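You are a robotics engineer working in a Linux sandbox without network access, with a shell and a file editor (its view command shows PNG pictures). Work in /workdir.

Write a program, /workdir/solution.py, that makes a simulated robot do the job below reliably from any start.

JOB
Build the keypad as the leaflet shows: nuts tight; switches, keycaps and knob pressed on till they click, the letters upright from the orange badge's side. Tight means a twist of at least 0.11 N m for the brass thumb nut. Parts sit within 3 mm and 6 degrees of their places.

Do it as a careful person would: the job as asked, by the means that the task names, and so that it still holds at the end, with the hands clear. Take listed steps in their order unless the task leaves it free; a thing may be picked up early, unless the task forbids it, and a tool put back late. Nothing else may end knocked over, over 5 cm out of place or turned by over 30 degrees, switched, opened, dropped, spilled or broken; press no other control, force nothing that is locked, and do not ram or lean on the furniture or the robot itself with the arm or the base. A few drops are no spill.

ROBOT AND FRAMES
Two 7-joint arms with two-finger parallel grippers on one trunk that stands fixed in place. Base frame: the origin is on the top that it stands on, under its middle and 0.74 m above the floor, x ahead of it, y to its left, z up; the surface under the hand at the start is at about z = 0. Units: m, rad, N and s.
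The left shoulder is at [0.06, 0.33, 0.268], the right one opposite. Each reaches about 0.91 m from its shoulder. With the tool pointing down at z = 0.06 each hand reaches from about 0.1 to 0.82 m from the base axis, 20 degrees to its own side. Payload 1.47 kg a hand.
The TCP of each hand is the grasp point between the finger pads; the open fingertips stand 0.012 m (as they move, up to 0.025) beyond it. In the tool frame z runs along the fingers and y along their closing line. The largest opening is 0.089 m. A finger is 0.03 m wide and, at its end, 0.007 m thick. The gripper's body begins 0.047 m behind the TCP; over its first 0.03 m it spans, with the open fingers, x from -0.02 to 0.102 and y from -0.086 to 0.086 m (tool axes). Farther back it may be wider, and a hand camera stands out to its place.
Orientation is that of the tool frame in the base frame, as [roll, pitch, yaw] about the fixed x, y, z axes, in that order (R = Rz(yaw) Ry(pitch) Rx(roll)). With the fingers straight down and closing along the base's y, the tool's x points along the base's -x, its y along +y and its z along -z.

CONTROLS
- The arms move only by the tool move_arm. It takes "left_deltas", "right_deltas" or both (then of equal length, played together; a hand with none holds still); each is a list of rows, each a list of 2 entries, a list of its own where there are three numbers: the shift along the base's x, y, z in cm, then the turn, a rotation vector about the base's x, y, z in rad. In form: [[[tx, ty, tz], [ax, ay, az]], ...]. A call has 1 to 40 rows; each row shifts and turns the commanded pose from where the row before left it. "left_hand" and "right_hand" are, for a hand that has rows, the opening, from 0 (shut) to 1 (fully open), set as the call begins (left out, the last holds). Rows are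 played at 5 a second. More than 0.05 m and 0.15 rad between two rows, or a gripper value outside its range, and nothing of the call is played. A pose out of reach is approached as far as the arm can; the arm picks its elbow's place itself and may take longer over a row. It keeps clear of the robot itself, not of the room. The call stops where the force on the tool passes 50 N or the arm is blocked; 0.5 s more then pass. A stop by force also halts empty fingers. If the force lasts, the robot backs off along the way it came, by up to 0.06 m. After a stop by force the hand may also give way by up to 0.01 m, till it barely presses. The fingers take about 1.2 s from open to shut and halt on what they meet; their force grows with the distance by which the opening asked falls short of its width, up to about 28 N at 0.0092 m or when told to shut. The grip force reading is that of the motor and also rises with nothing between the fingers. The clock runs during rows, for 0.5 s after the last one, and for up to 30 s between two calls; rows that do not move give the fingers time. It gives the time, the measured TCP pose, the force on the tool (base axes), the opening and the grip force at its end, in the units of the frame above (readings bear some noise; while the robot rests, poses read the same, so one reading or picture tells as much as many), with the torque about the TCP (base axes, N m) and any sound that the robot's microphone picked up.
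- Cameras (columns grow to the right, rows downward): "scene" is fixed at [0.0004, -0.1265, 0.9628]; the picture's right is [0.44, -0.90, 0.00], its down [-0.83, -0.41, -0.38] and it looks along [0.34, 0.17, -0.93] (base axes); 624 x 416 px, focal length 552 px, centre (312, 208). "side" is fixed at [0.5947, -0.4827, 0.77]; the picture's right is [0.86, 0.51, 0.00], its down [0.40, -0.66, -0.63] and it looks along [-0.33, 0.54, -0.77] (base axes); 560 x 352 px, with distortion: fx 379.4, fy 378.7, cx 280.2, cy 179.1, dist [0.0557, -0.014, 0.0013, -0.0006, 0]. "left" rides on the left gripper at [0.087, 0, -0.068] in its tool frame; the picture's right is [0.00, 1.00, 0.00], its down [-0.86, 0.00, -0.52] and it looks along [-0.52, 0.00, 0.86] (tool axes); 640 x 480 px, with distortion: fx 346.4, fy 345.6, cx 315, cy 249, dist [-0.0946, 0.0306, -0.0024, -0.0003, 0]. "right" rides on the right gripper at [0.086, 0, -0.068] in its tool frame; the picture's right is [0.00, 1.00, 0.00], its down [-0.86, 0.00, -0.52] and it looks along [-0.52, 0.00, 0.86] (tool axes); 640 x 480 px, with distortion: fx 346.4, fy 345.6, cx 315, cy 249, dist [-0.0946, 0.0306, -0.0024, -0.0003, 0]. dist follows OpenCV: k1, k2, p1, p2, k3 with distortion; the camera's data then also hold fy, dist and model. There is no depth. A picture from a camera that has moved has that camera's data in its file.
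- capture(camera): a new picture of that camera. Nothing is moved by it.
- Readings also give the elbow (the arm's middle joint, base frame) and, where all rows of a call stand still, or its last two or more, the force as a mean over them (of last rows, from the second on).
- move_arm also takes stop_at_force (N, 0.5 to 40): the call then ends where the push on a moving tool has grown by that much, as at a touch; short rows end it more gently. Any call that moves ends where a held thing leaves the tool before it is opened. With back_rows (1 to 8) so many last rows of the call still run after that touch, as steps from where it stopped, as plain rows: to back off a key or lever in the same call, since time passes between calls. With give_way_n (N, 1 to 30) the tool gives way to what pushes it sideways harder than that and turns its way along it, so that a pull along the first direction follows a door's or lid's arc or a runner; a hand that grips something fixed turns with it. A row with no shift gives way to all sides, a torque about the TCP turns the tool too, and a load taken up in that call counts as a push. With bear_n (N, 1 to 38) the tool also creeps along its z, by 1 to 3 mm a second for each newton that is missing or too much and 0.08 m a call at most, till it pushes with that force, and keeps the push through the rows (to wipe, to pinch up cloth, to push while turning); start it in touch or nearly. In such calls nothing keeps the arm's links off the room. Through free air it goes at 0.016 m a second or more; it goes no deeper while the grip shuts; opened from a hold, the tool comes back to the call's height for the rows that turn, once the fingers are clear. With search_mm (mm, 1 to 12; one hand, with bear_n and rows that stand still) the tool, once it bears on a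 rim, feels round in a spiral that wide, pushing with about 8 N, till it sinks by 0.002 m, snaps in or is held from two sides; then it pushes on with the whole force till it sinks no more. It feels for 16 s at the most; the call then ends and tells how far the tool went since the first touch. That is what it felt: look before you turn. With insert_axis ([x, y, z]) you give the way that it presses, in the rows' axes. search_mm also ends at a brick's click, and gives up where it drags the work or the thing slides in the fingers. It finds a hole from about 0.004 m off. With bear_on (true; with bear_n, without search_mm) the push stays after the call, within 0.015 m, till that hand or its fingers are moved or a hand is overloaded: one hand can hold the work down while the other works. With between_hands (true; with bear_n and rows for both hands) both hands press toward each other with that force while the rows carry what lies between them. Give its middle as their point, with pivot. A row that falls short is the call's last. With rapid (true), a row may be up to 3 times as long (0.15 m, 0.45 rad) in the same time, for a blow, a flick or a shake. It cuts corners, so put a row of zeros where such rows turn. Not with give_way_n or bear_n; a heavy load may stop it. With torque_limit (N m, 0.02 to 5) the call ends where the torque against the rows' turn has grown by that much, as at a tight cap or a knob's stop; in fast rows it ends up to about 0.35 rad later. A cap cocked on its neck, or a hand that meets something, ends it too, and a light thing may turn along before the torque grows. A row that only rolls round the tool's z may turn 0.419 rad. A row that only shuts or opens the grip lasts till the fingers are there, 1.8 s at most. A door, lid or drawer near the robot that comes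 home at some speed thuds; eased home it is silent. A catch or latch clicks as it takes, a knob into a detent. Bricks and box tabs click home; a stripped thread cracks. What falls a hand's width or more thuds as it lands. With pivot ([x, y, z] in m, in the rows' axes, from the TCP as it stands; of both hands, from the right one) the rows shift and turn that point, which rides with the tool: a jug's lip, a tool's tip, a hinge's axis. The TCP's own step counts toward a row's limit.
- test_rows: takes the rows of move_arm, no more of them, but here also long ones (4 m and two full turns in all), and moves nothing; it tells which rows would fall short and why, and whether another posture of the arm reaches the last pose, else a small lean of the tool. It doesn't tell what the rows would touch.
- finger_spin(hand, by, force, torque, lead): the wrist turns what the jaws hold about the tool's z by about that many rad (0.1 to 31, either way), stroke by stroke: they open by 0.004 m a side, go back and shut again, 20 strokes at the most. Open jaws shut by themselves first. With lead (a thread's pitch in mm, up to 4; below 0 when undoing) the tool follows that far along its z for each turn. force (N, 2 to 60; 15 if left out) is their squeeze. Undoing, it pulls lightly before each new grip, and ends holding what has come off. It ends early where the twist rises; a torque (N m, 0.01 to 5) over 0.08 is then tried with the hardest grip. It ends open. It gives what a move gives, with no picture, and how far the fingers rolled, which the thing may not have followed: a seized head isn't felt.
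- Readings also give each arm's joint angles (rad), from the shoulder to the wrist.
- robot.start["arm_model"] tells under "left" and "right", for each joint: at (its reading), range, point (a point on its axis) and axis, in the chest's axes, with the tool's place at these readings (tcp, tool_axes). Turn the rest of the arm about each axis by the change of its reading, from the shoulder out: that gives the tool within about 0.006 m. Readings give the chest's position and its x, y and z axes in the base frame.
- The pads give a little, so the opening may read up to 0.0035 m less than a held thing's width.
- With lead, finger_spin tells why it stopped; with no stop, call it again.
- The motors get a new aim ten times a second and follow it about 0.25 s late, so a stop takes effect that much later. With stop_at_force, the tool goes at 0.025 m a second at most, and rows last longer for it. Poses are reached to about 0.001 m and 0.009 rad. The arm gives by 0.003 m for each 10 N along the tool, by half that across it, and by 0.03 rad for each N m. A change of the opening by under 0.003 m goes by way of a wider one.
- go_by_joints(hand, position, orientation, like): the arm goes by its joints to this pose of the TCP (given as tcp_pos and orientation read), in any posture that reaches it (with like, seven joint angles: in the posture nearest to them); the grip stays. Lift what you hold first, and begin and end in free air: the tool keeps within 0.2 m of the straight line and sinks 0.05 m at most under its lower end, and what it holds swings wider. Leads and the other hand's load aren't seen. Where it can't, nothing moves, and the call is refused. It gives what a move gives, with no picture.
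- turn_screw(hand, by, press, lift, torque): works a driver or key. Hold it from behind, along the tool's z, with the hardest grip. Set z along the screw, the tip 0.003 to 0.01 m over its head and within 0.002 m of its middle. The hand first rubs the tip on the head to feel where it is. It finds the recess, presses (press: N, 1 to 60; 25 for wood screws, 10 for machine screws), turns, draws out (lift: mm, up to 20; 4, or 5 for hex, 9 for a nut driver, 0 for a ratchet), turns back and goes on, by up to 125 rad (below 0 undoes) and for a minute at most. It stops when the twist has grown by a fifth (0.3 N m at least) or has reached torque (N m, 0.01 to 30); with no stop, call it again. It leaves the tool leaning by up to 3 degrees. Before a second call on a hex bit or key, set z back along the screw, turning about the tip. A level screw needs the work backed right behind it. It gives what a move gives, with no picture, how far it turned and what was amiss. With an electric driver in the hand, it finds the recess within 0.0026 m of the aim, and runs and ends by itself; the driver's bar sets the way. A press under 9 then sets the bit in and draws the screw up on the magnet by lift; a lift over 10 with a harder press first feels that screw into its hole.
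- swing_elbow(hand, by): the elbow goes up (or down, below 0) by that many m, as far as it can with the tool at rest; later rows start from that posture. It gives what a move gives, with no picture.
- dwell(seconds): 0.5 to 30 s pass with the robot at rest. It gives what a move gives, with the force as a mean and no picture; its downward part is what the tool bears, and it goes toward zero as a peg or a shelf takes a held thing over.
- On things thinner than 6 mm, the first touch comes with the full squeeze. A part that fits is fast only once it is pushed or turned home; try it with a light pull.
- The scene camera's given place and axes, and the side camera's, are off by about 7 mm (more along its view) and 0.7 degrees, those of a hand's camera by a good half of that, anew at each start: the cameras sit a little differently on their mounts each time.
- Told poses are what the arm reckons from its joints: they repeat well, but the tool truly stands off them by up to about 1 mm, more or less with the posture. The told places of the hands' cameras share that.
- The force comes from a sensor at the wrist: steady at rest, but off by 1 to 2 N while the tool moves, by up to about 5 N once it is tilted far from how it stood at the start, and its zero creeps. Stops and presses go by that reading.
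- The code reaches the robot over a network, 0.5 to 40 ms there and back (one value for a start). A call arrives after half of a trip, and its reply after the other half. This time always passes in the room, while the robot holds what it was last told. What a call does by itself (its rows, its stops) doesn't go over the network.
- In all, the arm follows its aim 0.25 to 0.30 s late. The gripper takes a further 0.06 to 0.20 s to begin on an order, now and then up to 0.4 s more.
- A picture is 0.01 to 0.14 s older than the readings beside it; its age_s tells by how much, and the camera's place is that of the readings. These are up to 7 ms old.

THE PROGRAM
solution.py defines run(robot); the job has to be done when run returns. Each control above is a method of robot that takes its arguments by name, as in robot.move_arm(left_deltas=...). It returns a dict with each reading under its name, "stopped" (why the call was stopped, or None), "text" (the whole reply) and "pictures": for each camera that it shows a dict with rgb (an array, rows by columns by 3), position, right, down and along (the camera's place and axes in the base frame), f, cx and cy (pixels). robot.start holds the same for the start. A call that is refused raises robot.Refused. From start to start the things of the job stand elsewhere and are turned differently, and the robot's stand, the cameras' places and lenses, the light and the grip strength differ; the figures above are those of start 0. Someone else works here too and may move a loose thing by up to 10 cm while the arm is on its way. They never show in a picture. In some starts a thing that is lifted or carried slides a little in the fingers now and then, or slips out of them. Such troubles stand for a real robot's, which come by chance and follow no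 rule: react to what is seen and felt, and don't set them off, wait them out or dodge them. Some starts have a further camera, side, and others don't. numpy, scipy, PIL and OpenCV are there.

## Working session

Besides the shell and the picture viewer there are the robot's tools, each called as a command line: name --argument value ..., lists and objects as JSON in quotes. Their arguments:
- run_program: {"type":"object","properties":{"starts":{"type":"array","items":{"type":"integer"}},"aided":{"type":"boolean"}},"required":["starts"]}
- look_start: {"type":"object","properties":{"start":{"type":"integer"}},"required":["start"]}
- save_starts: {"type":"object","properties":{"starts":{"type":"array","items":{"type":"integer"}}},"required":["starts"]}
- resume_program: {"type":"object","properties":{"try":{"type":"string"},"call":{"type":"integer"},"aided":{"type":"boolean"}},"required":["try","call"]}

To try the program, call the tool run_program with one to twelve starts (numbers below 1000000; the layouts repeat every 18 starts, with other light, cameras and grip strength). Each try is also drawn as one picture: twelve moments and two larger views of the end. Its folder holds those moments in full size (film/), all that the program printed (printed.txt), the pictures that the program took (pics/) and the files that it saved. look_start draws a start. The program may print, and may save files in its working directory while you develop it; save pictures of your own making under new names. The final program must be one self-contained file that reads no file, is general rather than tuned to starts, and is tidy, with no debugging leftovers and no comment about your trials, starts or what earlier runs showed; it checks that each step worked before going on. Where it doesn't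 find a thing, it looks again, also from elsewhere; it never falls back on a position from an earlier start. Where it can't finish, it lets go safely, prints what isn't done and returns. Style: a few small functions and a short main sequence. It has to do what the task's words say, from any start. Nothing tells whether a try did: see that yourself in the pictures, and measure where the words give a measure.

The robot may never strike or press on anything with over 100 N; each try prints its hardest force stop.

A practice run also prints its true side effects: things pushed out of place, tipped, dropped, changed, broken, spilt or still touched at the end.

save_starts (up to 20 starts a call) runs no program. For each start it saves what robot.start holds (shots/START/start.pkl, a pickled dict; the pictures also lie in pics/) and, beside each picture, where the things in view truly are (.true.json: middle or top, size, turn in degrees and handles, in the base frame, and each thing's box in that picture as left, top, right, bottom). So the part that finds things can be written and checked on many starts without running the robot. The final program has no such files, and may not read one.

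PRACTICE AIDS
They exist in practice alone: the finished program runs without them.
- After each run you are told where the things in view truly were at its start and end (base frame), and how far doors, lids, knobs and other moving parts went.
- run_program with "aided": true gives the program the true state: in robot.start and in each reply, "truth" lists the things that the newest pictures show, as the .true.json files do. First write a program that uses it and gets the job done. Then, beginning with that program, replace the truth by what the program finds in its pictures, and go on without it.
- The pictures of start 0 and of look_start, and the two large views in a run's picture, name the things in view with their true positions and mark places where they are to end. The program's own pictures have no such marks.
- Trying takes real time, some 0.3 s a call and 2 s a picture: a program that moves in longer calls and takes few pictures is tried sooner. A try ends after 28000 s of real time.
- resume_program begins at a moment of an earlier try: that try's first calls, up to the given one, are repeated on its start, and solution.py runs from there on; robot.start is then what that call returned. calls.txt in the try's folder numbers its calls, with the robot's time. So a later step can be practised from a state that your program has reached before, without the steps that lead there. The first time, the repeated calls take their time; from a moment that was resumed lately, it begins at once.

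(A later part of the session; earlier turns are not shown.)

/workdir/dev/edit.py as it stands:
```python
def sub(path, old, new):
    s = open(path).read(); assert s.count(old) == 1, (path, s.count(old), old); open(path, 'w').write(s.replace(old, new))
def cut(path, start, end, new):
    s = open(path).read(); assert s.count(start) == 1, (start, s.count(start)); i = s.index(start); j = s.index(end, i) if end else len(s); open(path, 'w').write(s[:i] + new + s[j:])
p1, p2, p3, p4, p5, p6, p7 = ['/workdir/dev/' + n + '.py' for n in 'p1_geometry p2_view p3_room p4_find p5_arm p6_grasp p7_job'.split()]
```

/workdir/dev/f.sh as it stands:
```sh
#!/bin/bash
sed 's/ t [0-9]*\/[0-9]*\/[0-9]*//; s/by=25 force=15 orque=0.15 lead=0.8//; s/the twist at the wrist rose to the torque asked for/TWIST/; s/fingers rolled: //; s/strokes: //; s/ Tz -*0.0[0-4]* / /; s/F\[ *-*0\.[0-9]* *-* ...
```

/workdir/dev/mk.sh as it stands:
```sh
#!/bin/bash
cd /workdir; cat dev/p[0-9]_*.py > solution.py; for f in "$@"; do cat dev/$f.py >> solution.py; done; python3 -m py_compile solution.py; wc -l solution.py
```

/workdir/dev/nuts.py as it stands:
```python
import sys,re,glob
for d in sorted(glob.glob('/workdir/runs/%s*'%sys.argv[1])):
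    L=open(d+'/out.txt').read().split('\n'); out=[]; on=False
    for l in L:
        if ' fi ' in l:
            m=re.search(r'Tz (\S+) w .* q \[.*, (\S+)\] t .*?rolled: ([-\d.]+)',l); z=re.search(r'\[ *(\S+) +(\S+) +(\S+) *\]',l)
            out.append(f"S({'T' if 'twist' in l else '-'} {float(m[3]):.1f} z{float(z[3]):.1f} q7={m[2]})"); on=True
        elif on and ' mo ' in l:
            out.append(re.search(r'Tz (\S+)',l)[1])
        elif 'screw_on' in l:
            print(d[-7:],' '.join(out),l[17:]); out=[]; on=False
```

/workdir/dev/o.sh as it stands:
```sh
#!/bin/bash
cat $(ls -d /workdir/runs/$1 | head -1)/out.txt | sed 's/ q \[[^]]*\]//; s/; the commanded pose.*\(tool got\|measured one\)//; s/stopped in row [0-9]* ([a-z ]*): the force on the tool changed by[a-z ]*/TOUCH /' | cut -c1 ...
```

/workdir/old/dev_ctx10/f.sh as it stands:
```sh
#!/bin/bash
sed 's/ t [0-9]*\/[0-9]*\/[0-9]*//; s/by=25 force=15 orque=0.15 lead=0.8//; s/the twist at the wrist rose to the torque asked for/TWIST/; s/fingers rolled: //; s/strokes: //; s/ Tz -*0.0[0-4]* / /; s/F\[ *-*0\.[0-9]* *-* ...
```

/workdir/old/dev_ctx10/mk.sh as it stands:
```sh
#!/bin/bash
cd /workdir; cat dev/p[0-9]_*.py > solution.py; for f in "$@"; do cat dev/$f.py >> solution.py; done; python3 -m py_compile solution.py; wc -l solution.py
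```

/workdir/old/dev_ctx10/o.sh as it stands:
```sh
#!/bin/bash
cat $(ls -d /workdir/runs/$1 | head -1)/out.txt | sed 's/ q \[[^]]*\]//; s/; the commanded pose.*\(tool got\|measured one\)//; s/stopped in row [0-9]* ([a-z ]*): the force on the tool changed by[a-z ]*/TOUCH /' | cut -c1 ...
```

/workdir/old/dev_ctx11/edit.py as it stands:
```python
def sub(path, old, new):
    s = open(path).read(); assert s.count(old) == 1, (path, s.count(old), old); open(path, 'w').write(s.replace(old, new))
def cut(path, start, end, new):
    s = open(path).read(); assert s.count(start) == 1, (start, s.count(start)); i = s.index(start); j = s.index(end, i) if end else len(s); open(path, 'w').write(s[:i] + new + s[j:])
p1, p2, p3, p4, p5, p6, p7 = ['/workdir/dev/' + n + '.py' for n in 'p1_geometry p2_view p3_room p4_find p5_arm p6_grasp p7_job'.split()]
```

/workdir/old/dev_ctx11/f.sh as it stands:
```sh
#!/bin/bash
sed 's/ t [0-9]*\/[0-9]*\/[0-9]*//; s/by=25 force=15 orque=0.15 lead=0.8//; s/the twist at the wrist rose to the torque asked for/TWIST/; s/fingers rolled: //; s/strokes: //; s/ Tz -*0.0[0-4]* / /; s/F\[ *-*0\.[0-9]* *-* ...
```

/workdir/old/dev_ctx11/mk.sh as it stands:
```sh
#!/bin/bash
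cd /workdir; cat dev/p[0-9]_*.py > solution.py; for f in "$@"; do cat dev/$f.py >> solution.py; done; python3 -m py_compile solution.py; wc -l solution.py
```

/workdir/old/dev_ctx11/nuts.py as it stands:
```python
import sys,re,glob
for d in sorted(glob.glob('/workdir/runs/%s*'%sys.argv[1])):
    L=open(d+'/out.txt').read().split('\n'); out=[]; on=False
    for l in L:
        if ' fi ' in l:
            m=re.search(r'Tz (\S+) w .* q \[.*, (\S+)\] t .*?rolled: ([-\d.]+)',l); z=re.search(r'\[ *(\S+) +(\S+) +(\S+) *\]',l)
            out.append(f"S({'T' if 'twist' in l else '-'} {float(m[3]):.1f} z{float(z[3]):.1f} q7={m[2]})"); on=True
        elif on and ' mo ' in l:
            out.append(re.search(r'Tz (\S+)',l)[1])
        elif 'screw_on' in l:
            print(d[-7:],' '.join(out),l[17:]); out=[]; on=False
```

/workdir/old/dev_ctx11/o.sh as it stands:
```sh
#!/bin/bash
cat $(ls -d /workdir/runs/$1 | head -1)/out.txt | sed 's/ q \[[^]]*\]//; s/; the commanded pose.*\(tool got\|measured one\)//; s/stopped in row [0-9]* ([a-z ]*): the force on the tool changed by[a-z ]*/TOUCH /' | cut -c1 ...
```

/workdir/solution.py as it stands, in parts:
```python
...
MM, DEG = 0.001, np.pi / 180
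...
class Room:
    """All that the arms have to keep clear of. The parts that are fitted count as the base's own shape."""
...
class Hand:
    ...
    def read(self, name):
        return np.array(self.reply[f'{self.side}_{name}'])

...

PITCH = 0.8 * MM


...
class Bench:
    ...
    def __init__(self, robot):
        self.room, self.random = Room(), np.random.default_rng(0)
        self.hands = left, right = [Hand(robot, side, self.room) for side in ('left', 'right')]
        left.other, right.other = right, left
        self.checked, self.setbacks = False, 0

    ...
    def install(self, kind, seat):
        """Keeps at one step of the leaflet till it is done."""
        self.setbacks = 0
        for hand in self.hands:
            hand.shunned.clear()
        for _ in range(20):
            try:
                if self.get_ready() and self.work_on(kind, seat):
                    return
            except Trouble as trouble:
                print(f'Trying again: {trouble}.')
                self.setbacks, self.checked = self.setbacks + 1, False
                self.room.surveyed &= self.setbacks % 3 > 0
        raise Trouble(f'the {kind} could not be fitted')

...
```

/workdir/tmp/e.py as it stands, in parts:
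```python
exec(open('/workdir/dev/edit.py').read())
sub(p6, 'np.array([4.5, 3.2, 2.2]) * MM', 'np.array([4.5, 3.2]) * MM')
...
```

```bash
cd /workdir; python3 dev/nuts.py 041 | grep -E "194|195"; n=$(dev/o.sh 041_start184 | grep -n "part is stuck" | head -1 | cut -d: -f1); dev/o.sh 041_start184 | sed -n "$((n-24)),$((n+40))p" | dev/f.sh 170 | grep -v -E " go "
```

```text
tart194 S(- 19.0 z59.2 q7=-2.61) 0.0 S(T 18.2 z59.7 q7=-1.3) 0.0 0.0 0.05 0.1 0.04 0.04 0.04 0.07 0.15 gap 9.6 -> 0.0 True
tart194 S(- 21.1 z59.4 q7=-2.22) 0.01 S(- 16.4 z58.0 q7=-2.88) 0.02 S(- 3.2 z57.0 q7=-3.08) 0.0 S(- 7.0 z55.9 q7=-1.04) 0.0 S(T 0.0 z57.6 q7=-1.15) -0.01 0.0 0.01 0.09 0.08 0.02 0.02 0.11 0.09 S(T 2.1 z57.9 q7=-0.67) 0.0 -0.01 0.02 0.12 0.05 0.06 -0.02 0.06 0.1 gap 10.3 -> 0.2 True
tart195 S(- 20.8 z59.2 q7=3.06) 0.0 S(- 15.7 z58.5 q7=3.06) 0.0 S(- 9.4 z57.4 q7=3.06) 0.0 S(- 7.9 z58.5 q7=1.52) 0.0 S(- 7.0 z58.4 q7=2.42) 0.0 S(T 0.0 z57.4 q7=2.49) 0.0 0.01 0.01 0.08 -0.01 0.05 0.16 0.13 0.05 gap 10.3 -> 0.1 True
tart195 S(- 20.1 z58.9 q7=-2.9) 0.02 S(T 17.5 z58.9 q7=-0.87) 0.03 0.03 0.05 0.12 0.06 0.05 0.04 0.13 0.15 S(- 5.9 z57.2 q7=-1.25) 0.02 S(T 0.0 z55.8 q7=-1.34) 0.03 0.03 0.05 0.12 0.11 0.04 0.03 0.12 0.15 S(T 1.6 z56.5 q7=-0.92) 0.03 0.02 0.04 0.12 0.09 0.08 0.04 0.1 0.16 gap 9.3 -> 0.1 True
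 inspect red pic 161 share 0.96 col 0.88 [ 259.6 -316.8 -0.1] yaw 101.6 tilt 0.1 
 GRASP red left hold [ 0. 0. 26.4] w 18
 follow red pic 162 share 0.89 moved [-0.1 -0.1 -0. ] [ 0. -0. 0.5] 
 #562 mo l [ 259.6 -317.5 46.8] y-258 l0 _hand=0.283 w 25.6 
 #563 mo l [ 259.6 -316.6 26.5] y-258 l0 force=4 w 25.6 
 follow red pic 163 share 0.83 moved [-0.1 -0.2 -0.1] [-0. 0. -0.5] 
 #565 mo l [ 259.6 -316.6 26.5] y-258 l0 _hand=0.07 w 17.9 
 #566 mo l [ 259.6 -316.6 76.9] y-258 l0 force=7 w 17.9 
 bring red pic 164 share 0.57 moved [-0. 0.2 0.3] [-0. -0.2 0.1] 
 #569 mo l [318. 65.7 114.8] y-92 l0 w 17.3 
 #570 mo l [317.4 65.7 74.3] y-92 l0 w 17.3 
 #571 mo l [317.5 66.1 69.6] y-92 l0 force=7 w 17.3 TOUCH 
 #572 mo l [317.6 66.4 68.2] y-92 l0 ear_n=12 ch_mm=3 w 17.3 stopped in row 3 (left hand): it sank and bears again, or is held from two ['the left tool went since the fir
 #573 mo l [317.7 66.3 68.2] y-92 l0 force=15 w 17.3 TOUCH 
 FASTEN press_on gap 10.0 -> 3.9 False
 #574 mo l [317.3 66.4 68.2] y-92 l0 force=7 F[ 0.7 -0.7 -1. ] w 17.3 TOUCH 
 #575 mo l [317.4 66.3 68.2] y-92 l0 force=15 F[-2.3 0.8 0.8] w 17.3 
 #576 mo l [318. 65.8 68.3] y-92 l0 _hand=0.273 w 24.3 
 #577 mo l [318. 65.9 118.9] y-92 l0 force=7 w 24.3 
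Trying again: the part is stuck.
 #578 mo l [317.8 66. 118.6] y-92 l0 _hand=1.0 w 89.0 
 inspect base pic 166 share 0.73 col 0.64 [315.3 8.3 7.4] yaw -92.0 tilt 0.1 
 inspect red pic 168 share 0.86 col 0.78 [316.9 66.3 36.8] yaw -91.6 tilt 0.0 
 GRASP red left hold [ 4. 0. 26.4] w 18
 follow red pic 169 share 0.79 moved [0.2 0.5 0. ] [0. 0. 0.] 
 #589 mo l [317.2 62.1 83.4] y-91 l0 _hand=0.283 w 25.0 
 #590 mo l [316.9 62.3 62.9] y-91 l0 force=4 w 25.0 
 follow red pic 170 share 0.91 moved [-0.3 -0.3 0. ] [-0. -0. -0.1] 
 #592 mo l [316.9 62.2 63.1] y-92 l0 _hand=0.07 Tz -0.06 w 17.9 
 #593 mo l [317. 62.2 63.1] y-92 l0 force=7 Tz -0.06 w 17.9 TOUCH 
 #594 mo l [313.5 62.5 63. ] y-91 l0 ear_n=12 ch_mm=3 w 17.9 stopped in row 3 (left hand): it sank and bears again, or is held from two ['the left tool went since the fir
 #595 mo l [313.6 62.4 63. ] y-91 l0 force=15 w 17.9 TOUCH 
 #596 mo l [314. 62. 64.3] y-91 l0 force=5 w 17.9 TOUCH ['heard: pop']
 FASTEN press_on gap 0.3 -> 1.5 False
 #597 mo l [312.7 62.6 114.1] y-91 l0 force=7 w 17.9 
 bring red pic 171 share 0.95 moved [-0. 0.1 -0.1] [-0.1 -0.1 0.3] 
 #600 mo l [315.8 61.8 112.7] y-93 l0 w 17.9 
 #601 mo l [316.8 61.8 72.7] y-92 l0 w 17.9 
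 #602 mo l [316.9 61.5 66.6] y-92 l0 force=7 w 17.9 TOUCH 
 #603 mo l [313.6 62.3 62.7] y-92 l1 ear_n=12 ch_mm=3 w 17.9 stopped in row 3 (left hand): it sank and bears again, or is held from two ['the left tool went since the fir
 #604 mo l [313.7 62.2 62.7] y-92 l1 force=15 w 17.9 TOUCH 
 FASTEN press_on gap 9.8 -> -0.2 True
 #605 mo l [313.7 62.3 62.6] y-92 l1 _hand=0.28 w 24.3 
 #606 mo l [313.4 62.7 112.9] y-92 l1 force=7 w 24.3 
== STEP green call 606 t 2269
 #607 mo l [313.5 62.7 112.8] y-92 l1 _hand=1.0 w 88.3 
 inspect green pic 173 share 0.97 col 0.99 [ 130.1 -148.5 -1.9] yaw -34.9 tilt 0.0 
 GRASP green left hold [-4. -0. 26.4] w 18
 follow green pic 174 share 0.92 moved [-0.7 -0.6 0. ] [0. 0. 0.9] 
 #614 mo l [ 133.2 -150.3 44.6] y-214 l-0 _hand=0.283 w 25.3 
 #615 mo l [ 133.2 -150.5 24.5] y-214 l-0 force=4 w 25.3 
```

```bash
cd /workdir; n=$(dev/o.sh 041_start193 | grep -n "does not go into" | head -1 | cut -d: -f1); dev/o.sh 041_start193 | sed -n "$((n-62)),$((n+50))p" | dev/f.sh 150 | grep -v -E " go " | grep -E "GRASP|FASTEN|bring|inspect|TOUCH|ear_n|Trying|STEP|confirm"; n=$(dev/o.sh 041_start197 | grep -n "do not get down" | head -1 | cut -d: -f1); dev/o.sh 041_start197 | sed -n "$((n-9)),$((n+30))p" | dev/f.sh 150 | grep -v -E " go "
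```

```text
 FASTEN lay_on gap 20.1 -> 2.4 True
 confirm foam pic 20 share 1.00 moved [ 0.1 0. -0.7] [ 0.2 0.3 -0. ] 
== STEP circuit call 77 t 206
 inspect circuit pic 22 share 0.83 col 1.59 [ 412.2 -266.2 10.1] yaw -88.5 tilt 6.5 
 GRASP circuit right hold [12. 0. 21.] w 42
 bring circuit pic 25 share 0.91 moved [-0.1 0. -0.5] [ 0.2 -0.4 0. ] 
 bring circuit pic 26 share 0.90 moved [-0.1 0. -0.5] [-0. -0.4 -0. ] 
 #98 mo r [280.1 -33.2 56.8] y90 l-0 force=3 w 42.0 TOUCH 
 #99 mo r [279.7 -32.3 57.2] y90 l-1 ear_n=3 F[0. 1.2 2.2] w 42.0 
 #100 mo r [279.6 -32.7 57. ] y90 l-1 force=3 w 42.0 TOUCH 
 FASTEN lay_on gap 20.9 -> 12.1 False
 bring circuit pic 27 share 0.90 moved [0. 0. 0.2] [ 0.2 -0.3 0.1] 
 bring circuit pic 28 share 0.88 moved [ 0. -0. 0.1] [ 0. -0.3 0. ] 
 #110 mo r [280.3 -34.5 56.8] y-270 l-1 force=3 w 42.0 TOUCH 
 #111 mo r [279.8 -34.5 56.7] y90 l-1 ear_n=3 F[-0.1 0. 2.6] w 42.0 
 #112 mo r [279.5 -34.9 56.6] y90 l-1 force=3 F[-0.2 -0.3 1.2] w 42.0 TOUCH 
 FASTEN lay_on gap 20.3 -> 11.9 False
 bring circuit pic 29 share 0.87 moved [0. 0. 0.1] [ 0.2 -0.3 0.1] 
 bring circuit pic 30 share 0.86 moved [ 0. -0. 0.1] [-0. -0.2 0. ] 
 #123 mo r [280.3 -37.5 56.7] y-270 l-1 force=3 w 42.0 TOUCH 
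 #124 mo r [279.9 -37.5 56.6] y-270 l-1 ear_n=3 F[-1.1 1. 3. ] w 42.0 
 #125 mo r [279.8 -37.8 56.6] y-270 l-1 force=3 F[-0.4 -0.9 1.8] w 42.0 TOUCH 
 FASTEN lay_on gap 20.5 -> 12.0 False
 #129 mo r [ 319.5 -196. 32.1] y-150 l-0 force=3 w 42.0 TOUCH 
 inspect base pic 32 share 0.78 col 1.46 [279.9 -41.8 8.5] yaw -90.0 tilt 0.0 
 inspect circuit pic 34 share 0.82 col 1.39 [ 329.9 -189.8 8. ] yaw 29.8 tilt 0.1 
 GRASP circuit right hold [-55. -0. 26.5] w 12
 #144 mo r [ 378. -162.2 35. ] y-150 l-0 force=4 w 18.9 TOUCH 
 bring circuit pic 37 share 0.75 moved [-0. -0. 1.] [0. 0.7 0. ] 
 bring circuit pic 38 share 0.77 moved [ 0. -0.3 1.2] [-0. 0.9 0.2] 
 FASTEN lay_on gap 17.9 -> 0.8 True
 confirm circuit pic 39 share 0.87 moved [ 0.5 -0.1 0.4] [-0.3 0.1 -0. ] 
== STEP plate call 161 t 480
 inspect plate pic 41 share 0.87 col 1.37 [334.8 238. 16.3] yaw -0.0 tilt 0.1 
 GRASP plate left hold [-0. -0. 23.5] w 42
 inspect circuit pic 18 share 0.58 col 1.19 [ 348.2 -133.8 16.7] yaw -90.3 tilt 23.1 
 inspect circuit pic 18 share 0.59 col 1.19 [ 348.2 -133.8 16.8] yaw -90.3 tilt 23.1 
 GRASP circuit right hold [-55. -0. 26.5] w 12
 follow circuit pic 19 share 0.80 moved [-0.1 0.2 0.1] [ 0.1 0.1 -0.3] 
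 #67 mo r [ 329.4 -188.3 59.4] y90 l-0 _hand=0.214 w 18.2 
 #68 mo r [ 336.3 -189. 43.5] y90 l-0 force=4 w 18.2 ["right hand out of reach, approached as far as the arm can: row 6 (row 6: the arm would meet the
Trying again: the fingers do not get down to the circuit.
 #69 mo r [ 324.8 -189.2 90.9] y90 l-0 force=7 w 18.2 
 #70 mo r [ 325.3 -189.2 91.7] y89 l-0 _hand=1.0 w 89.0 
 inspect base pic 21 share 0.80 col 1.36 [265.3 0.2 8.6] yaw -90.2 tilt 0.2 
 inspect circuit pic 23 share 0.65 col 1.21 [ 348.6 -133.8 17.8] yaw -90.5 tilt 25.1 
 inspect circuit pic 23 share 0.66 col 1.21 [ 348.6 -133.8 17.8] yaw -90.5 tilt 25.1 
 GRASP circuit right hold [55. 0. 26.5] w 12
 follow circuit pic 24 share 0.88 moved [-0.5 -0.8 -0.1] [-0. -0.2 0.2] 
 #81 mo r [ 327.8 -188.5 59.4] y-91 l1 _hand=0.214 F[-1.1 -0.2 -0.9] w 18.9 
 #82 mo r [ 336.9 -188.7 41.6] y-91 l1 force=4 F[-1.1 0. 0.7] w 18.9 
 follow circuit pic 25 share 0.79 moved [ 0.2 -0.1 -0.3] [-0. -0.1 0.1] 
 #84 mo r [ 336.4 -189. 41.3] y-91 l1 _hand=0.0 F[-1.1 -0.6 0.3] w 12.2 
 #85 mo r [ 324.8 -188.8 88.3] y-91 l0 force=7 w 12.2 
 #87 mo r [215.1 -55.2 100.2] y-90 l0 w 12.2 
 bring circuit pic 26 share 0.74 moved [-0. -0. -0.1] [-0.3 -0.1 0. ] 
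 #89 mo r [315.5 -55.5 99.7] y-90 l0 F[ 0.1 -0.3 -1.2] w 12.2 
 bring circuit pic 27 share 0.72 moved [-0. -0.1 -0.2] [-0.4 -0.1 0. ] 
 #91 mo r [264.6 -55.1 99.7] y-90 l0 w 12.2 
 #92 mo r [264.9 -55. 67.8] y-90 l0 w 12.2 
 #93 mo r [264.8 -55.1 50. ] y-90 l0 force=3 w 12.2 
 FASTEN lay_on gap 17.7 -> -0.1 True
 #94 mo r [264.8 -55.1 49.9] y-90 l0 _hand=0.216 w 18.9 
 #95 mo r [264.9 -55.3 100.3] y-90 l0 force=7 w 19.2 
 #96 mo r [265. -55.3 100.2] y-90 l0 _hand=1.0 w 88.3 
 confirm circuit pic 28 share 0.91 moved [ 0.1 -0.1 -0.4] [ 0.3 -0.3 -0.1] 
```

```bash
cd /workdir; cat dev/p1_geometry.py; sed -n 120,210p dev/p2_view.py
```

```text
"""Builds the shortcut keypad: foam, circuit board, plate, nuts, switches, keycaps and knob."""
import re
from functools import cached_property, lru_cache
from itertools import product

import cv2
import numpy as np
from numpy.linalg import inv, norm
from scipy.spatial import ConvexHull
from scipy.spatial.transform import Rotation

MM, DEG = 0.001, np.pi / 180
X, Y, Z = np.eye(3)


class Trouble(Exception):
    """A step did not work out."""


# ------------------------------------------------------------------ poses (most take whole stacks)

def pose(at=(0, 0, 0), turn=(0, 0, 0)):
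    """A 4x4 pose from a place and a rotation vector."""
    at, turn = np.broadcast_arrays(np.asarray(at, float), np.asarray(turn, float))
    T = np.zeros(at.shape[:-1] + (4, 4))
    T[..., :3, :3] = Rotation.from_rotvec(turn.reshape(-1, 3).copy()).as_matrix().reshape(at.shape + (3,))
    T[..., :3, 3], T[..., 3, 3] = at, 1
    return T


def along(axis, length):
    return pose(np.multiply.outer(length, axis))


def about(axis, angle):
    return pose(turn=np.multiply.outer(angle, axis))


def with_axes(at, axes):
    return pose(at, Rotation.from_matrix(np.transpose(axes)).as_rotvec())


def apply(T, points):
    moved = np.atleast_2d(points) @ np.swapaxes(T[..., :3, :3], -1, -2) + T[..., None, :3, 3]
    return moved if np.ndim(points) > 1 else moved[..., 0, :]


def turn_between(A, B):
    return Rotation.from_matrix(B[..., :3, :3] @ np.swapaxes(A[..., :3, :3], -1, -2)).as_rotvec()


def tilt(T):
    return np.arccos(np.clip(T[..., 2, 2], -1, 1))


def level(T):
    """The same pose with its z axis set plumb."""
    return pose(T[..., :3, 3]) @ about(Z, np.arctan2(T[..., 1, 0] - T[..., 0, 1], T[..., 0, 0] + T[..., 1, 1]))


def unit(v):
    return v / np.maximum(norm(v, axis=-1, keepdims=True), 1e-12)


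def from_line(points, a, b):
    """How far the points are from the stretch between a and b."""
    share = np.clip((points - a) @ (b - a) / ((b - a) @ (b - a)), 0, 1)
    return norm(points - a - share[..., None] * (b - a), axis=-1)


def grid(*axes):
    return np.stack(np.meshgrid(*axes, indexing='ij'), -1).reshape(-1, len(axes))


def turns(count):
    return np.arange(count) * 2 * np.pi / count


DOWN = about(Y, np.pi)


# ------------------------------------------------------------------ shapes (given in mm)

def ring(z, w, d=None, corner=0.0, at=(0, 0)):
    """A rounded rectangle w by d at height z; a circle if d is None."""
    if d is None:
        xy = w / 2 * 1.004 * np.c_[np.cos(turns(24)), np.sin(turns(24))]
    else:
        xy = np.array([(sx * (w / 2 - corner + corner * np.cos(a)), sy * (d / 2 - corner + corner * np.sin(a)))
                       for sx in (-1, 1) for sy in (-1, 1) for a in np.linspace(0, np.pi / 2, 4)])
    return np.c_[xy + at, np.full(len(xy), z)] * MM


class Solid:
    """A convex body of one paint: the hull of some points."""

    def __init__(self, paint, *points):
        hull = ConvexHull(np.unique(np.vstack(points).round(7), axis=0))
        self.paint, self.corners = paint, hull.points[hull.vertices]
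        self.middle, self.half = (hull.max_bound + hull.min_bound) / 2, (hull.max_bound - hull.min_bound) / 2
        self.faces, self.normals = hull.points[hull.simplices], hull.equations[:, :3]
        self.planes = np.unique(hull.equations.round(6), axis=0)
        f, k = np.nonzero(hull.neighbors > np.arange(len(hull.simplices))[:, None])
        sides = np.stack([self.normals[f], self.normals[hull.neighbors[f, k]]], 1)
        ends = np.stack([self.faces[f, (k + 1) % 3], self.faces[f, (k + 2) % 3]], 1)
        bend = (sides[:, 0] * sides[:, 1]).sum(1)
        self.sides, self.ends, self.sharp = sides[bend < 0.9999], ends[bend < 0.9999], bend[bend < 0.9999] < 0.8

    def edges(self, eye):
        """Points and directions along the outline and the creases that face the eye."""
        step = np.clip(self.half.max() / 11, 0.5 * MM, 3 * MM)
        facing = np.einsum('ijk,ik->ij', self.sides, eye - self.ends[:, 0]) > 0
        ends = self.ends[(facing.sum(1) == 1) | (facing.all(1) & self.sharp)]
        run = ends[:, 1] - ends[:, 0]
        length = norm(run, axis=1)
        total = np.cumsum(length)
        marks = np.arange(step / 2, length.sum(), step)
        i = np.searchsorted(total, marks).clip(max=len(total) - 1)
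        return np.c_[ends[i, 1] - run[i] * ((total[i] - marks) / length[i])[:, None], unit(run[i])]

    def surface(self, step):
        """Points all over the faces, about a step apart, and their normals."""
        a, sides = self.faces[:, 0], self.faces[:, 1:] - self.faces[:, :1]
        total = np.cumsum(norm(np.cross(sides[:, 0], sides[:, 1]), axis=1) / 2) / step ** 2
        marks = np.arange(0.5, total[-1])
        i, uv = np.searchsorted(total, marks), np.outer(marks, [0.7549, 0.5698]) % 1
        uv = np.where(uv.sum(1, keepdims=True) > 1, 1 - uv, uv)
        return a[i] + np.einsum('ij,ijk->ik', uv, sides[i]), self.normals[i]

    @cached_property
    def skin(self):
        return np.vstack([self.corners, self.surface(self.half.max() / 5)[0]])

    def distance(self, points, within):
        """At least how far the points lie outside the body; worked out closely only within that reach."""
        out = np.abs(points - self.middle) - self.half
        out = norm(np.maximum(out, 0), axis=-1) + np.minimum(out.max(-1), 0)
        near = out < within
        out[near] = np.maximum(out[near], (points[near] @ self.planes[:, :3].T + self.planes[:, 3]).max(-1))
        return out

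    def hides(self, eye, points, margin):
        """Which points lie behind or inside the body, grown by the margin."""
        n, c = self.planes[:, :3], self.planes[:, 3] - margin
        start = eye @ n.T + c
        rate = points @ n.T + c - start
        t = -start / np.where(np.abs(rate) < 1e-12, 1e-12, rate)
        return np.where(rate < 0, t, 0).max(-1) < np.minimum(np.where(rate >= 0, t, 1).min(-1), 1)


class Shape:
    """Solids that move as one."""

    def __init__(self, *solids):
        self.solids, self.bodies = solids, [solid for solid in solids if solid.paint != 'hole']
        self.skin = np.vstack([solid.skin for solid in self.bodies])
        self.hull = Solid(None, *(solid.corners for solid in solids))
        self.middle, self.half = self.hull.middle, self.hull.half

    def joined(self, other, T):
        return Shape(*self.solids, *(Solid(solid.paint, apply(T, solid.corners)) for solid in other.solids))

    def hides(self, eye, points, margin):
        hidden = self.hull.hides(eye, points, margin)
        if hidden.any():
            hidden[hidden] = np.any([solid.hides(eye, points[hidden], margin) for solid in self.bodies], 0)
        return hidden

    @lru_cache(None)
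    def speckles(self, count):
        """About so many points on the outer faces, with their normals, by paint. Upright steel only mirrors."""
        step, found = np.sqrt(sum(ConvexHull(solid.corners).area for solid in self.bodies) / count), {}
        for solid in self.bodies:
            points, normals = solid.surface(step)
            gaps = [other.distance(points + out * normals, MM) for other in self.solids for out in (0.03 * MM, 1.2 * MM)]
            shown = (np.min(gaps, 0) > 0) & ((solid.paint != 'steel') | (np.abs(normals[:, 2]) > 0.9))
            found.setdefault(solid.paint, []).extend(np.c_[points, normals][shown])
        return {paint: np.float32(rows) for paint, rows in found.items() if rows}


class Thing:
    """Something in the room, where it was last seen, and whether a close look has borne that out."""

    def __init__(self, kind, T, shape=None):
        self.kind, self.pose, self.shape, self.sure = kind, T, shape or SHAPES[kind], False

    @property
    def centre(self):
        return apply(self.pose, self.shape.middle)

    def covers(self, points, margin=0.0):
        """Which of the points lie over or under the thing."""
        return (np.abs(apply(inv(self.pose), points))[..., :2] < self.shape.half[:2] + margin).all(-1)


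def prism(paint, z0, z1, *outline, **where):
    return Solid(paint, ring(z0, *outline, **where), ring(z1, *outline, **where))


def mark(paint, z, *outline, **where):
    """A hole or an inlay in a face at height z."""
    return prism(paint, z - 0.04, z + 0.04, *outline, **where)


def strip(paint, thickness, *fittings):
    return Shape(prism(paint, 0, thickness, 196, 42, 3), *(mark('hole', thickness, 5.5, at=at) for at in STUDS), *fittings)


def keycap(paint):
    return Shape(Solid(paint, ring(0, 18, 18, 1.3), ring(8.5, 17.5, 17.5, 1.6), ring(12, 15.2, 15.2, 1.7)),
                 mark('hole', 0, 5.8, 5.8))


def finger_plate(y0, y1, y1_behind, width, z0, z1, corner):
    pad = ring(y0, width, z0 - z1, corner, at=(0, (z0 + z1) / 2))[:, [0, 2, 1]]
    back = pad.copy()
    back[:, 1] = np.interp(pad[:, 2] / MM, [z1, z0], [y1_behind, y1]) * MM
    return Solid('robot', pad, back)


# A thing's origin is in the middle of its underside; x is the reading direction and y points away from the badge.
STUDS, KEYS, SHAFT = [(-87, 7), (87, 7)], [(-58 + 21 * i, 0) for i in range(5)], (55, 0)
CAPS = ['red', 'green', 'yellow', 'blue', 'white']
SHAPES = {
    'base': Shape(prism('steel', 0, 10.8, 199.6, 51.4, 4),
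                  *(Solid('steel', ring(11, 4.8, at=at), ring(25.5, 4.8, at=at), ring(26.6, 3, at=at)) for at in STUDS)),
    'foam': strip('foam', 3),
    'circuit': strip('green', 1.6, prism('steel', 1.6, 5.8, 12, 12, at=SHAFT), prism('steel', 5.8, 19, 6, at=SHAFT)),
    'plate': strip('purple', 5, *(mark('hole', 5, 14, 14, at=at) for at in KEYS), mark('hole', 5, 14.7, 14.7, at=SHAFT)),
    'nut': Shape(prism('brass', 0, 3, 12.5), Solid('brass', ring(3, 17.7), ring(9.8, 17.7), ring(10.6, 16)),
                 mark('hole', 10.6, 5.6), mark('hole', 0, 5.6)),
    'switch': Shape(prism('black', 0, 4.5, 13.7, 13.7), prism('black', 4.5, 4.8, 14.7, 14.7),
                    Solid('white', ring(4.8, 14.7, 14.7, 1), ring(9.9, 13.8, 13.8, 1), ring(10.7, 12.4, 12.4, 1)),
                    prism('red', 10.7, 11.2, 6.3, 6.3), prism('red', 11.2, 15.8, 3.6, 3.6, 1.5)),
    'knob': Shape(Solid('black', ring(0, 19.5), ring(14.3, 19.5), ring(15.8, 17.4)), mark('steel', 15.8, 16.2),
                  mark('hole', 0, 6.5)),
    **{colour: keycap(colour) for colour in CAPS},
    'board': Shape(prism('wood', 0, 8, 560, 250, 8), *(prism('wood', 8, 17, 6, 26, at=(x, 88)) for x in (-125, -15, 95, 205)),
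                   *(prism('wood', 8, 17, 26, 6, at=(-238, y)) for y in (-45, 65))),
    'leaflet': Shape(Solid('paper', ring(0, 422, 200, at=(0, 97)), ring(262, 422, 3, at=(0, 149)))),
    'label': Shape(mark('paper', 0, 70, 14)),
    # The ground that the base and the fingers take up when it is set down.
    'site': Shape(mark('wood', 0, 224, 86)),
    # The robot's camera stand and the columns of its arms, in the base frame.
    'stand': Shape(prism('robot', 0, 45, 102), prism('robot', 45, 92, 72), prism('robot', 90, 106, 190, 58, 6, at=(-22, 0)),
                   Solid('robot', ring(100, 36, at=(-2, 0)), ring(700, 36, at=(-150, 0)))),
    'columns': Shape(*(prism('robot', 0, top, w, at=(60, y)) for y in (-330, 330) for top, w in ((12, 127), (330, 96)))),
}

# A finger's origin is in the middle of its pad's end, with y pointing outward.
FINGER = Shape(finger_plate(0, 2, 2, 28, -1, -37.1, 0.6), finger_plate(2, 6.7, 8.35, 32.6, 0, -38, 3),
               finger_plate(5, 13.85, 13.95, 16.9, -11.1, -45, 0.3),
               Solid('robot', *[ring(x, 11.9, at=(10.95, -45.4))[:, [2, 0, 1]] for x in (-13.8, 13.8)]))
LINKAGE = Shape(Solid('robot', MM * np.array([(x, y, z) for x in (-15, 15) for y, z in
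                                              ((3, -44), (18, -45), (42, -58), (42, -85), (-12, -85))])))
OPEN = 88.9 * MM


def tip_reach(width):
    """How far the fingertips stand beyond the TCP at this opening."""
    return -31.9 * MM + np.sqrt((56.3 * MM) ** 2 - (width / 2 - 8.6 * MM) ** 2)


def finger_poses(width):
    return about(Z, turns(2)) @ pose([0, width / 2, tip_reach(width)])


def balls(points, radius):
    return np.concatenate([points, np.broadcast_to(radius, points.shape[:-1])[..., None]], -1)


@lru_cache(300)
def hand_balls(width):
    """Balls (x, y, z, radius) in the tool frame that cover the hand, with a margin where it is bulky."""
    finger = np.vstack([grid(np.linspace(-14, 14, 7), [0, 7], [-1, -5, -10, -16, -23, -30]), grid(np.linspace(-14, 14, 7), [1, 6.7], [0]),
                        grid([-16.3, 16.3], [2, 7], [-2, -6, -12, -20, -30]), grid([-8, 0, 8], [14], [-11, -16, -22, -30]),
                        grid([-8, 0, 8], [10], [-5]), grid([-8, 0, 8], [12.5], [-8])]) * MM
    side = width / MM * 0.35 + 40
    body = [balls(grid([0], [-side, side], [-62, -85]), 21), balls(grid([0], [8 - side, side - 8], [-48]), 19),
            balls(grid([0], [-22, 22], [-78, -105, -130]), 39), balls(grid([-40], [-12, 12], [-100]), 25),
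            balls(np.array([(90, 0, -80), (88, 0, -95), (60, 0, -115)]), 25), balls(grid([0], [0], [-165, -205, -240]), 53)]
    return np.vstack([balls(apply(finger_poses(width), finger).reshape(-1, 3), 0), np.vstack(body) * MM])
        found = np.vstack([solid.edges(eye) for solid in shape.solids])
        found = found[self.shows(self.project(apply(T, found[:, :3])))]
        found = found[~shape.hides(eye, found[:, :3], -0.02 * MM)]
        for thing in blockers:
            local = inv(thing.pose)
            found = found[~thing.shape.hides(apply(local, self.eye), apply(local @ T, found[:, :3]), 0.7 * MM)]
        uv = self.project(apply(T, found[:, :3]))
        run = unit(self.project(apply(T, found[:, :3] + 0.1 * MM * found[:, 3:])) - uv)
        return found[:, :3], uv, np.c_[run[:, 1], -run[:, 0]]

    def nearest_edges(self, uv, normal, radius):
        """The shift along each normal to the picture's edge there, and how clear that edge is, from 0 to 1."""
        steps = np.arange(-radius - 1, radius + 1.1, 0.5)
        line = uv[:, None] + steps[:, None] * normal[:, None]
        across = np.c_[-normal[:, 1], normal[:, 0]][:, None]
        profile = sum(sample(self.rgb, line + k * across, cv2.INTER_CUBIC) for k in (-1, 0, 1)) / 3
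        slope = norm(profile[:, 2:] - profile[:, :-2], axis=2) / np.sqrt(profile.mean((1, 2)) / 80 + 0.1)[:, None]
        shift, height = best_peak(slope, np.sqrt(slope) * np.exp(-(steps[1:-1] / radius) ** 2))
        return shift, np.clip(height / 12, 0, 1) ** 2

    def finger_edges(self, finger, uv, normal, radius):
        """The same for the outline of a finger, where the picture steps from dark to bright."""
        mask = np.zeros(self.rgb.shape[:2], np.float32)
        for solid in FINGER.solids:
            cv2.fillConvexPoly(mask, cv2.convexHull(self.project(apply(finger, solid.corners)).round().astype(np.int32)), 1)
        outward = np.trunc(1.1 * (sample(mask, uv - 2.5 * normal) - sample(mask, uv + 2.5 * normal)))
        steps = np.arange(-radius - 3, radius + 3.1, 0.5)
        grey = sample(self.rgb, uv[:, None] + steps[:, None] * (outward[:, None] * normal)[:, None], cv2.INTER_CUBIC).mean(2)
        inside, outside, rise = grey[:, :-12], grey[:, 12:], grey[:, 7:-5] - grey[:, 5:-7]
        shift, height = best_peak(rise, rise / (inside + 20) * (outside > 1.5 * inside + 8))
        return outward * shift, 1.0 * (height > 5)


def best_peak(curves, merit):
    """For curves sampled each half pixel about a middle: the place and height of the peak with the most merit."""
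    before, peak, after = curves[:, :-2], curves[:, 1:-1], curves[:, 2:]
    merit = merit[:, 1:-1] * (peak >= before) * (peak > after)
    best = np.arange(len(curves)), merit.argmax(1)
    fraction = 0.5 * (before - after)[best] / np.minimum((before - 2 * peak + after)[best], -1e-6)
    return (best[1] - merit.shape[1] // 2 + np.clip(fraction, -1, 1)) / 2, peak[best] * (merit[best] > 0)


def edge_rates(view, frame, points, uv, normal):
    """How far the edge points shift along their normals for a small motion of the frame on which they ride."""
    rate = np.stack([((view.project(apply(frame, points + 1e-5 * e)) - uv) * normal).sum(1) / 1e-5 for e in (X, Y, Z)], 1)
    return np.c_[rate, np.cross(points, rate)]


def robust_step(rows, radius, slack, moved):
    """The motion that best explains rows of (rates, shifts, weights), held back by the slack about the first guess,
    and the share of the edges that agree with it."""
    J, shift, weight = (np.concatenate(column) for column in zip(*rows))
    stiffness, step = 1 / np.square(slack), np.zeros(6)
    for scale in (1.0, 0.6, 0.4, 0.3, 0.25, 0.25):
        w = weight / (1 + ((shift - J @ step) / (scale * radius)) ** 2) ** 2 / (0.5 * radius) ** 2
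        step = np.linalg.solve(J.T @ (J * w[:, None]) + np.diag(stiffness), J.T @ (w * shift) - stiffness * moved)
    return step, np.sum(weight * (np.abs(shift - J @ step) < 0.9)) / max(len(shift), 40)


def fit_edges(views, shape, T, slack, blockers=(), radii=(7, 5, 4, 3, 2, 2)):
    """Refines a pose on the pictures' edges. Gives it and the share of its edges that were found."""
    moved, share = np.zeros(6), 0.0
    for radius in radii:
        rows = []
        for view in views:
            points, uv, normal = view.edge_points(shape, T, [*view.fingers, *blockers])
            rows.append((edge_rates(view, T, points, uv, normal), *view.nearest_edges(uv, normal, radius)))
        change, share = robust_step(rows, radius, slack, moved)
        T, moved = T @ pose(change[:3], change[3:]), moved + change
    return T, share


def fit_mount(shots, mount):
    """Finds where the camera truly sits on the hand, from its fingers in shots of (picture, opening).
    Gives the mount and the share of the fingers' edges that were found."""
    moved, share = np.zeros(6), 0.0
    for radius in (30, 24, 18, 12, 8, 5, 3, 2, 2, 2):
        rows = []
        for picture, width in shots:
            view = View(picture, pose(), mount, width)
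            for finger in finger_poses(width):
                points, uv, normal = view.edge_points(FINGER, finger)
                rates = -edge_rates(view, mount, apply(inv(mount) @ finger, points), uv, normal)
                rows.append((rates, *view.finger_edges(finger, uv, normal, radius)))
        change, share = robust_step(rows, radius, [4 * MM] * 3 + [0.005] * 3, moved)
        mount, moved = mount @ pose(change[:3], change[3:]), moved + change
    return mount, share
```

```bash
cd /workdir; python3 - <<'E'
import glob, cv2, numpy as np
ims=[]
for r in (181,185,190,191):
    f=sorted(glob.glob(f'runs/041_start{r}/pics/*.png'))[-1]; ims.append(cv2.imread(f))
cv2.imwrite('tmp/a.png', np.vstack([np.hstack(ims[:2]),np.hstack(ims[2:])]))
E
```

```text
(no output)
```

View /workdir/tmp/a.png

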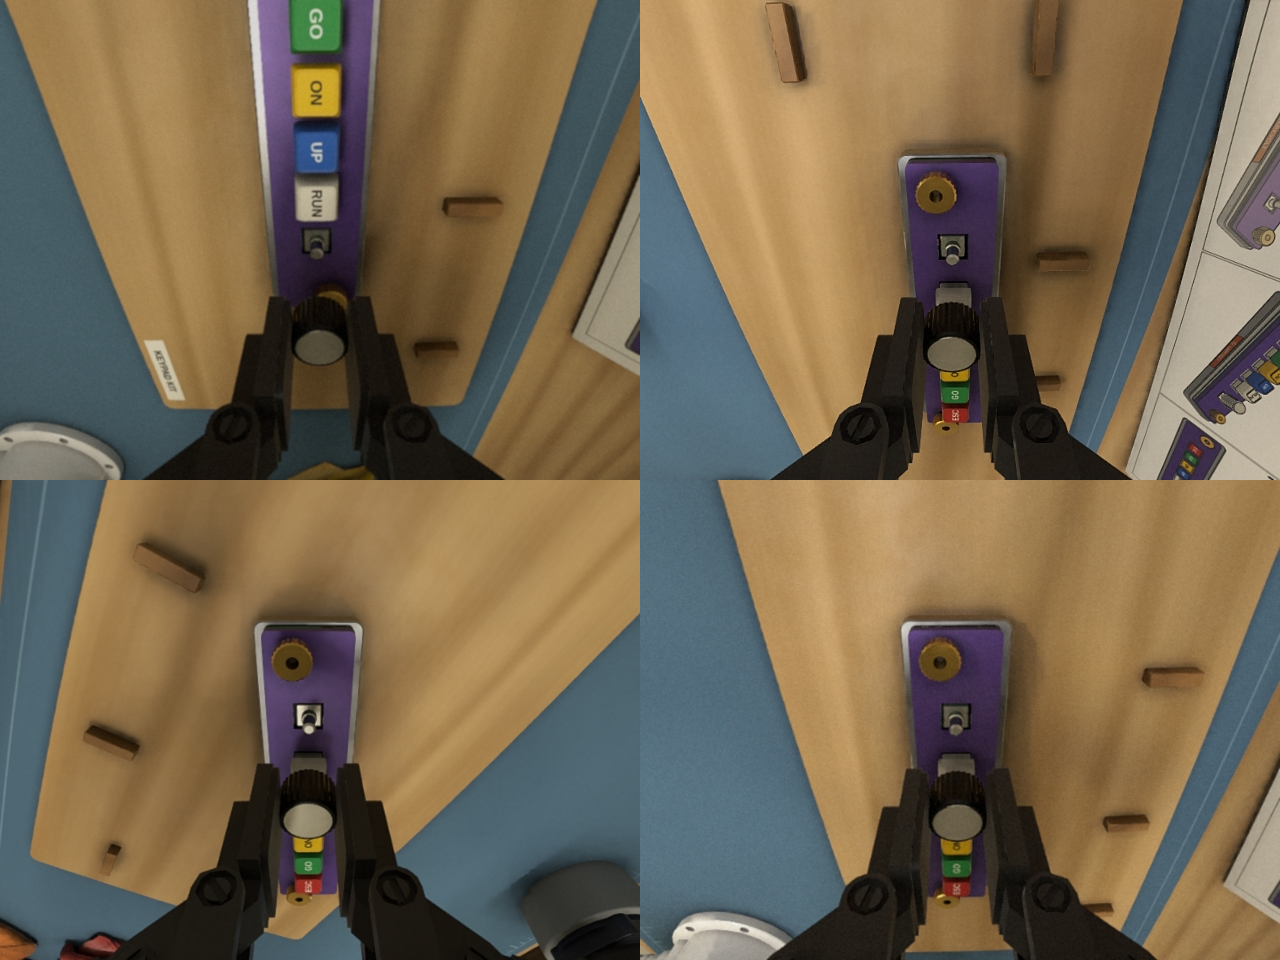

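```bash
cd /workdir; python3 - <<'E'
exec(open('/workdir/dev/edit.py').read())
sub(p7,"""            except Trouble as trouble:
                print(f'Trying again: {trouble}.')""","""            except (Trouble, self.robot.Refused) as trouble:
                print(f'Trying again: {trouble}.')""")
sub(p7,"self.room, self.random = Room(), np.random.default_rng(0)","self.robot, self.room, self.random = robot, Room(), np.random.default_rng(0)")
sub(p7,"PITCH = 0.8 * MM\n","PITCH = 0.8 * MM  # of the studs' thread\n")
E
dev/mk.sh; awk '{ if (length($0)>135) print FILENAME": "FNR": "length($0)}' solution.py; grep -n -E "open\(|pickle|spy|/workdir" solution.py
```

```text
1599 solution.py
solution.py: 275: 138
solution.py: 693: 138
solution.py: 1297: 138
```

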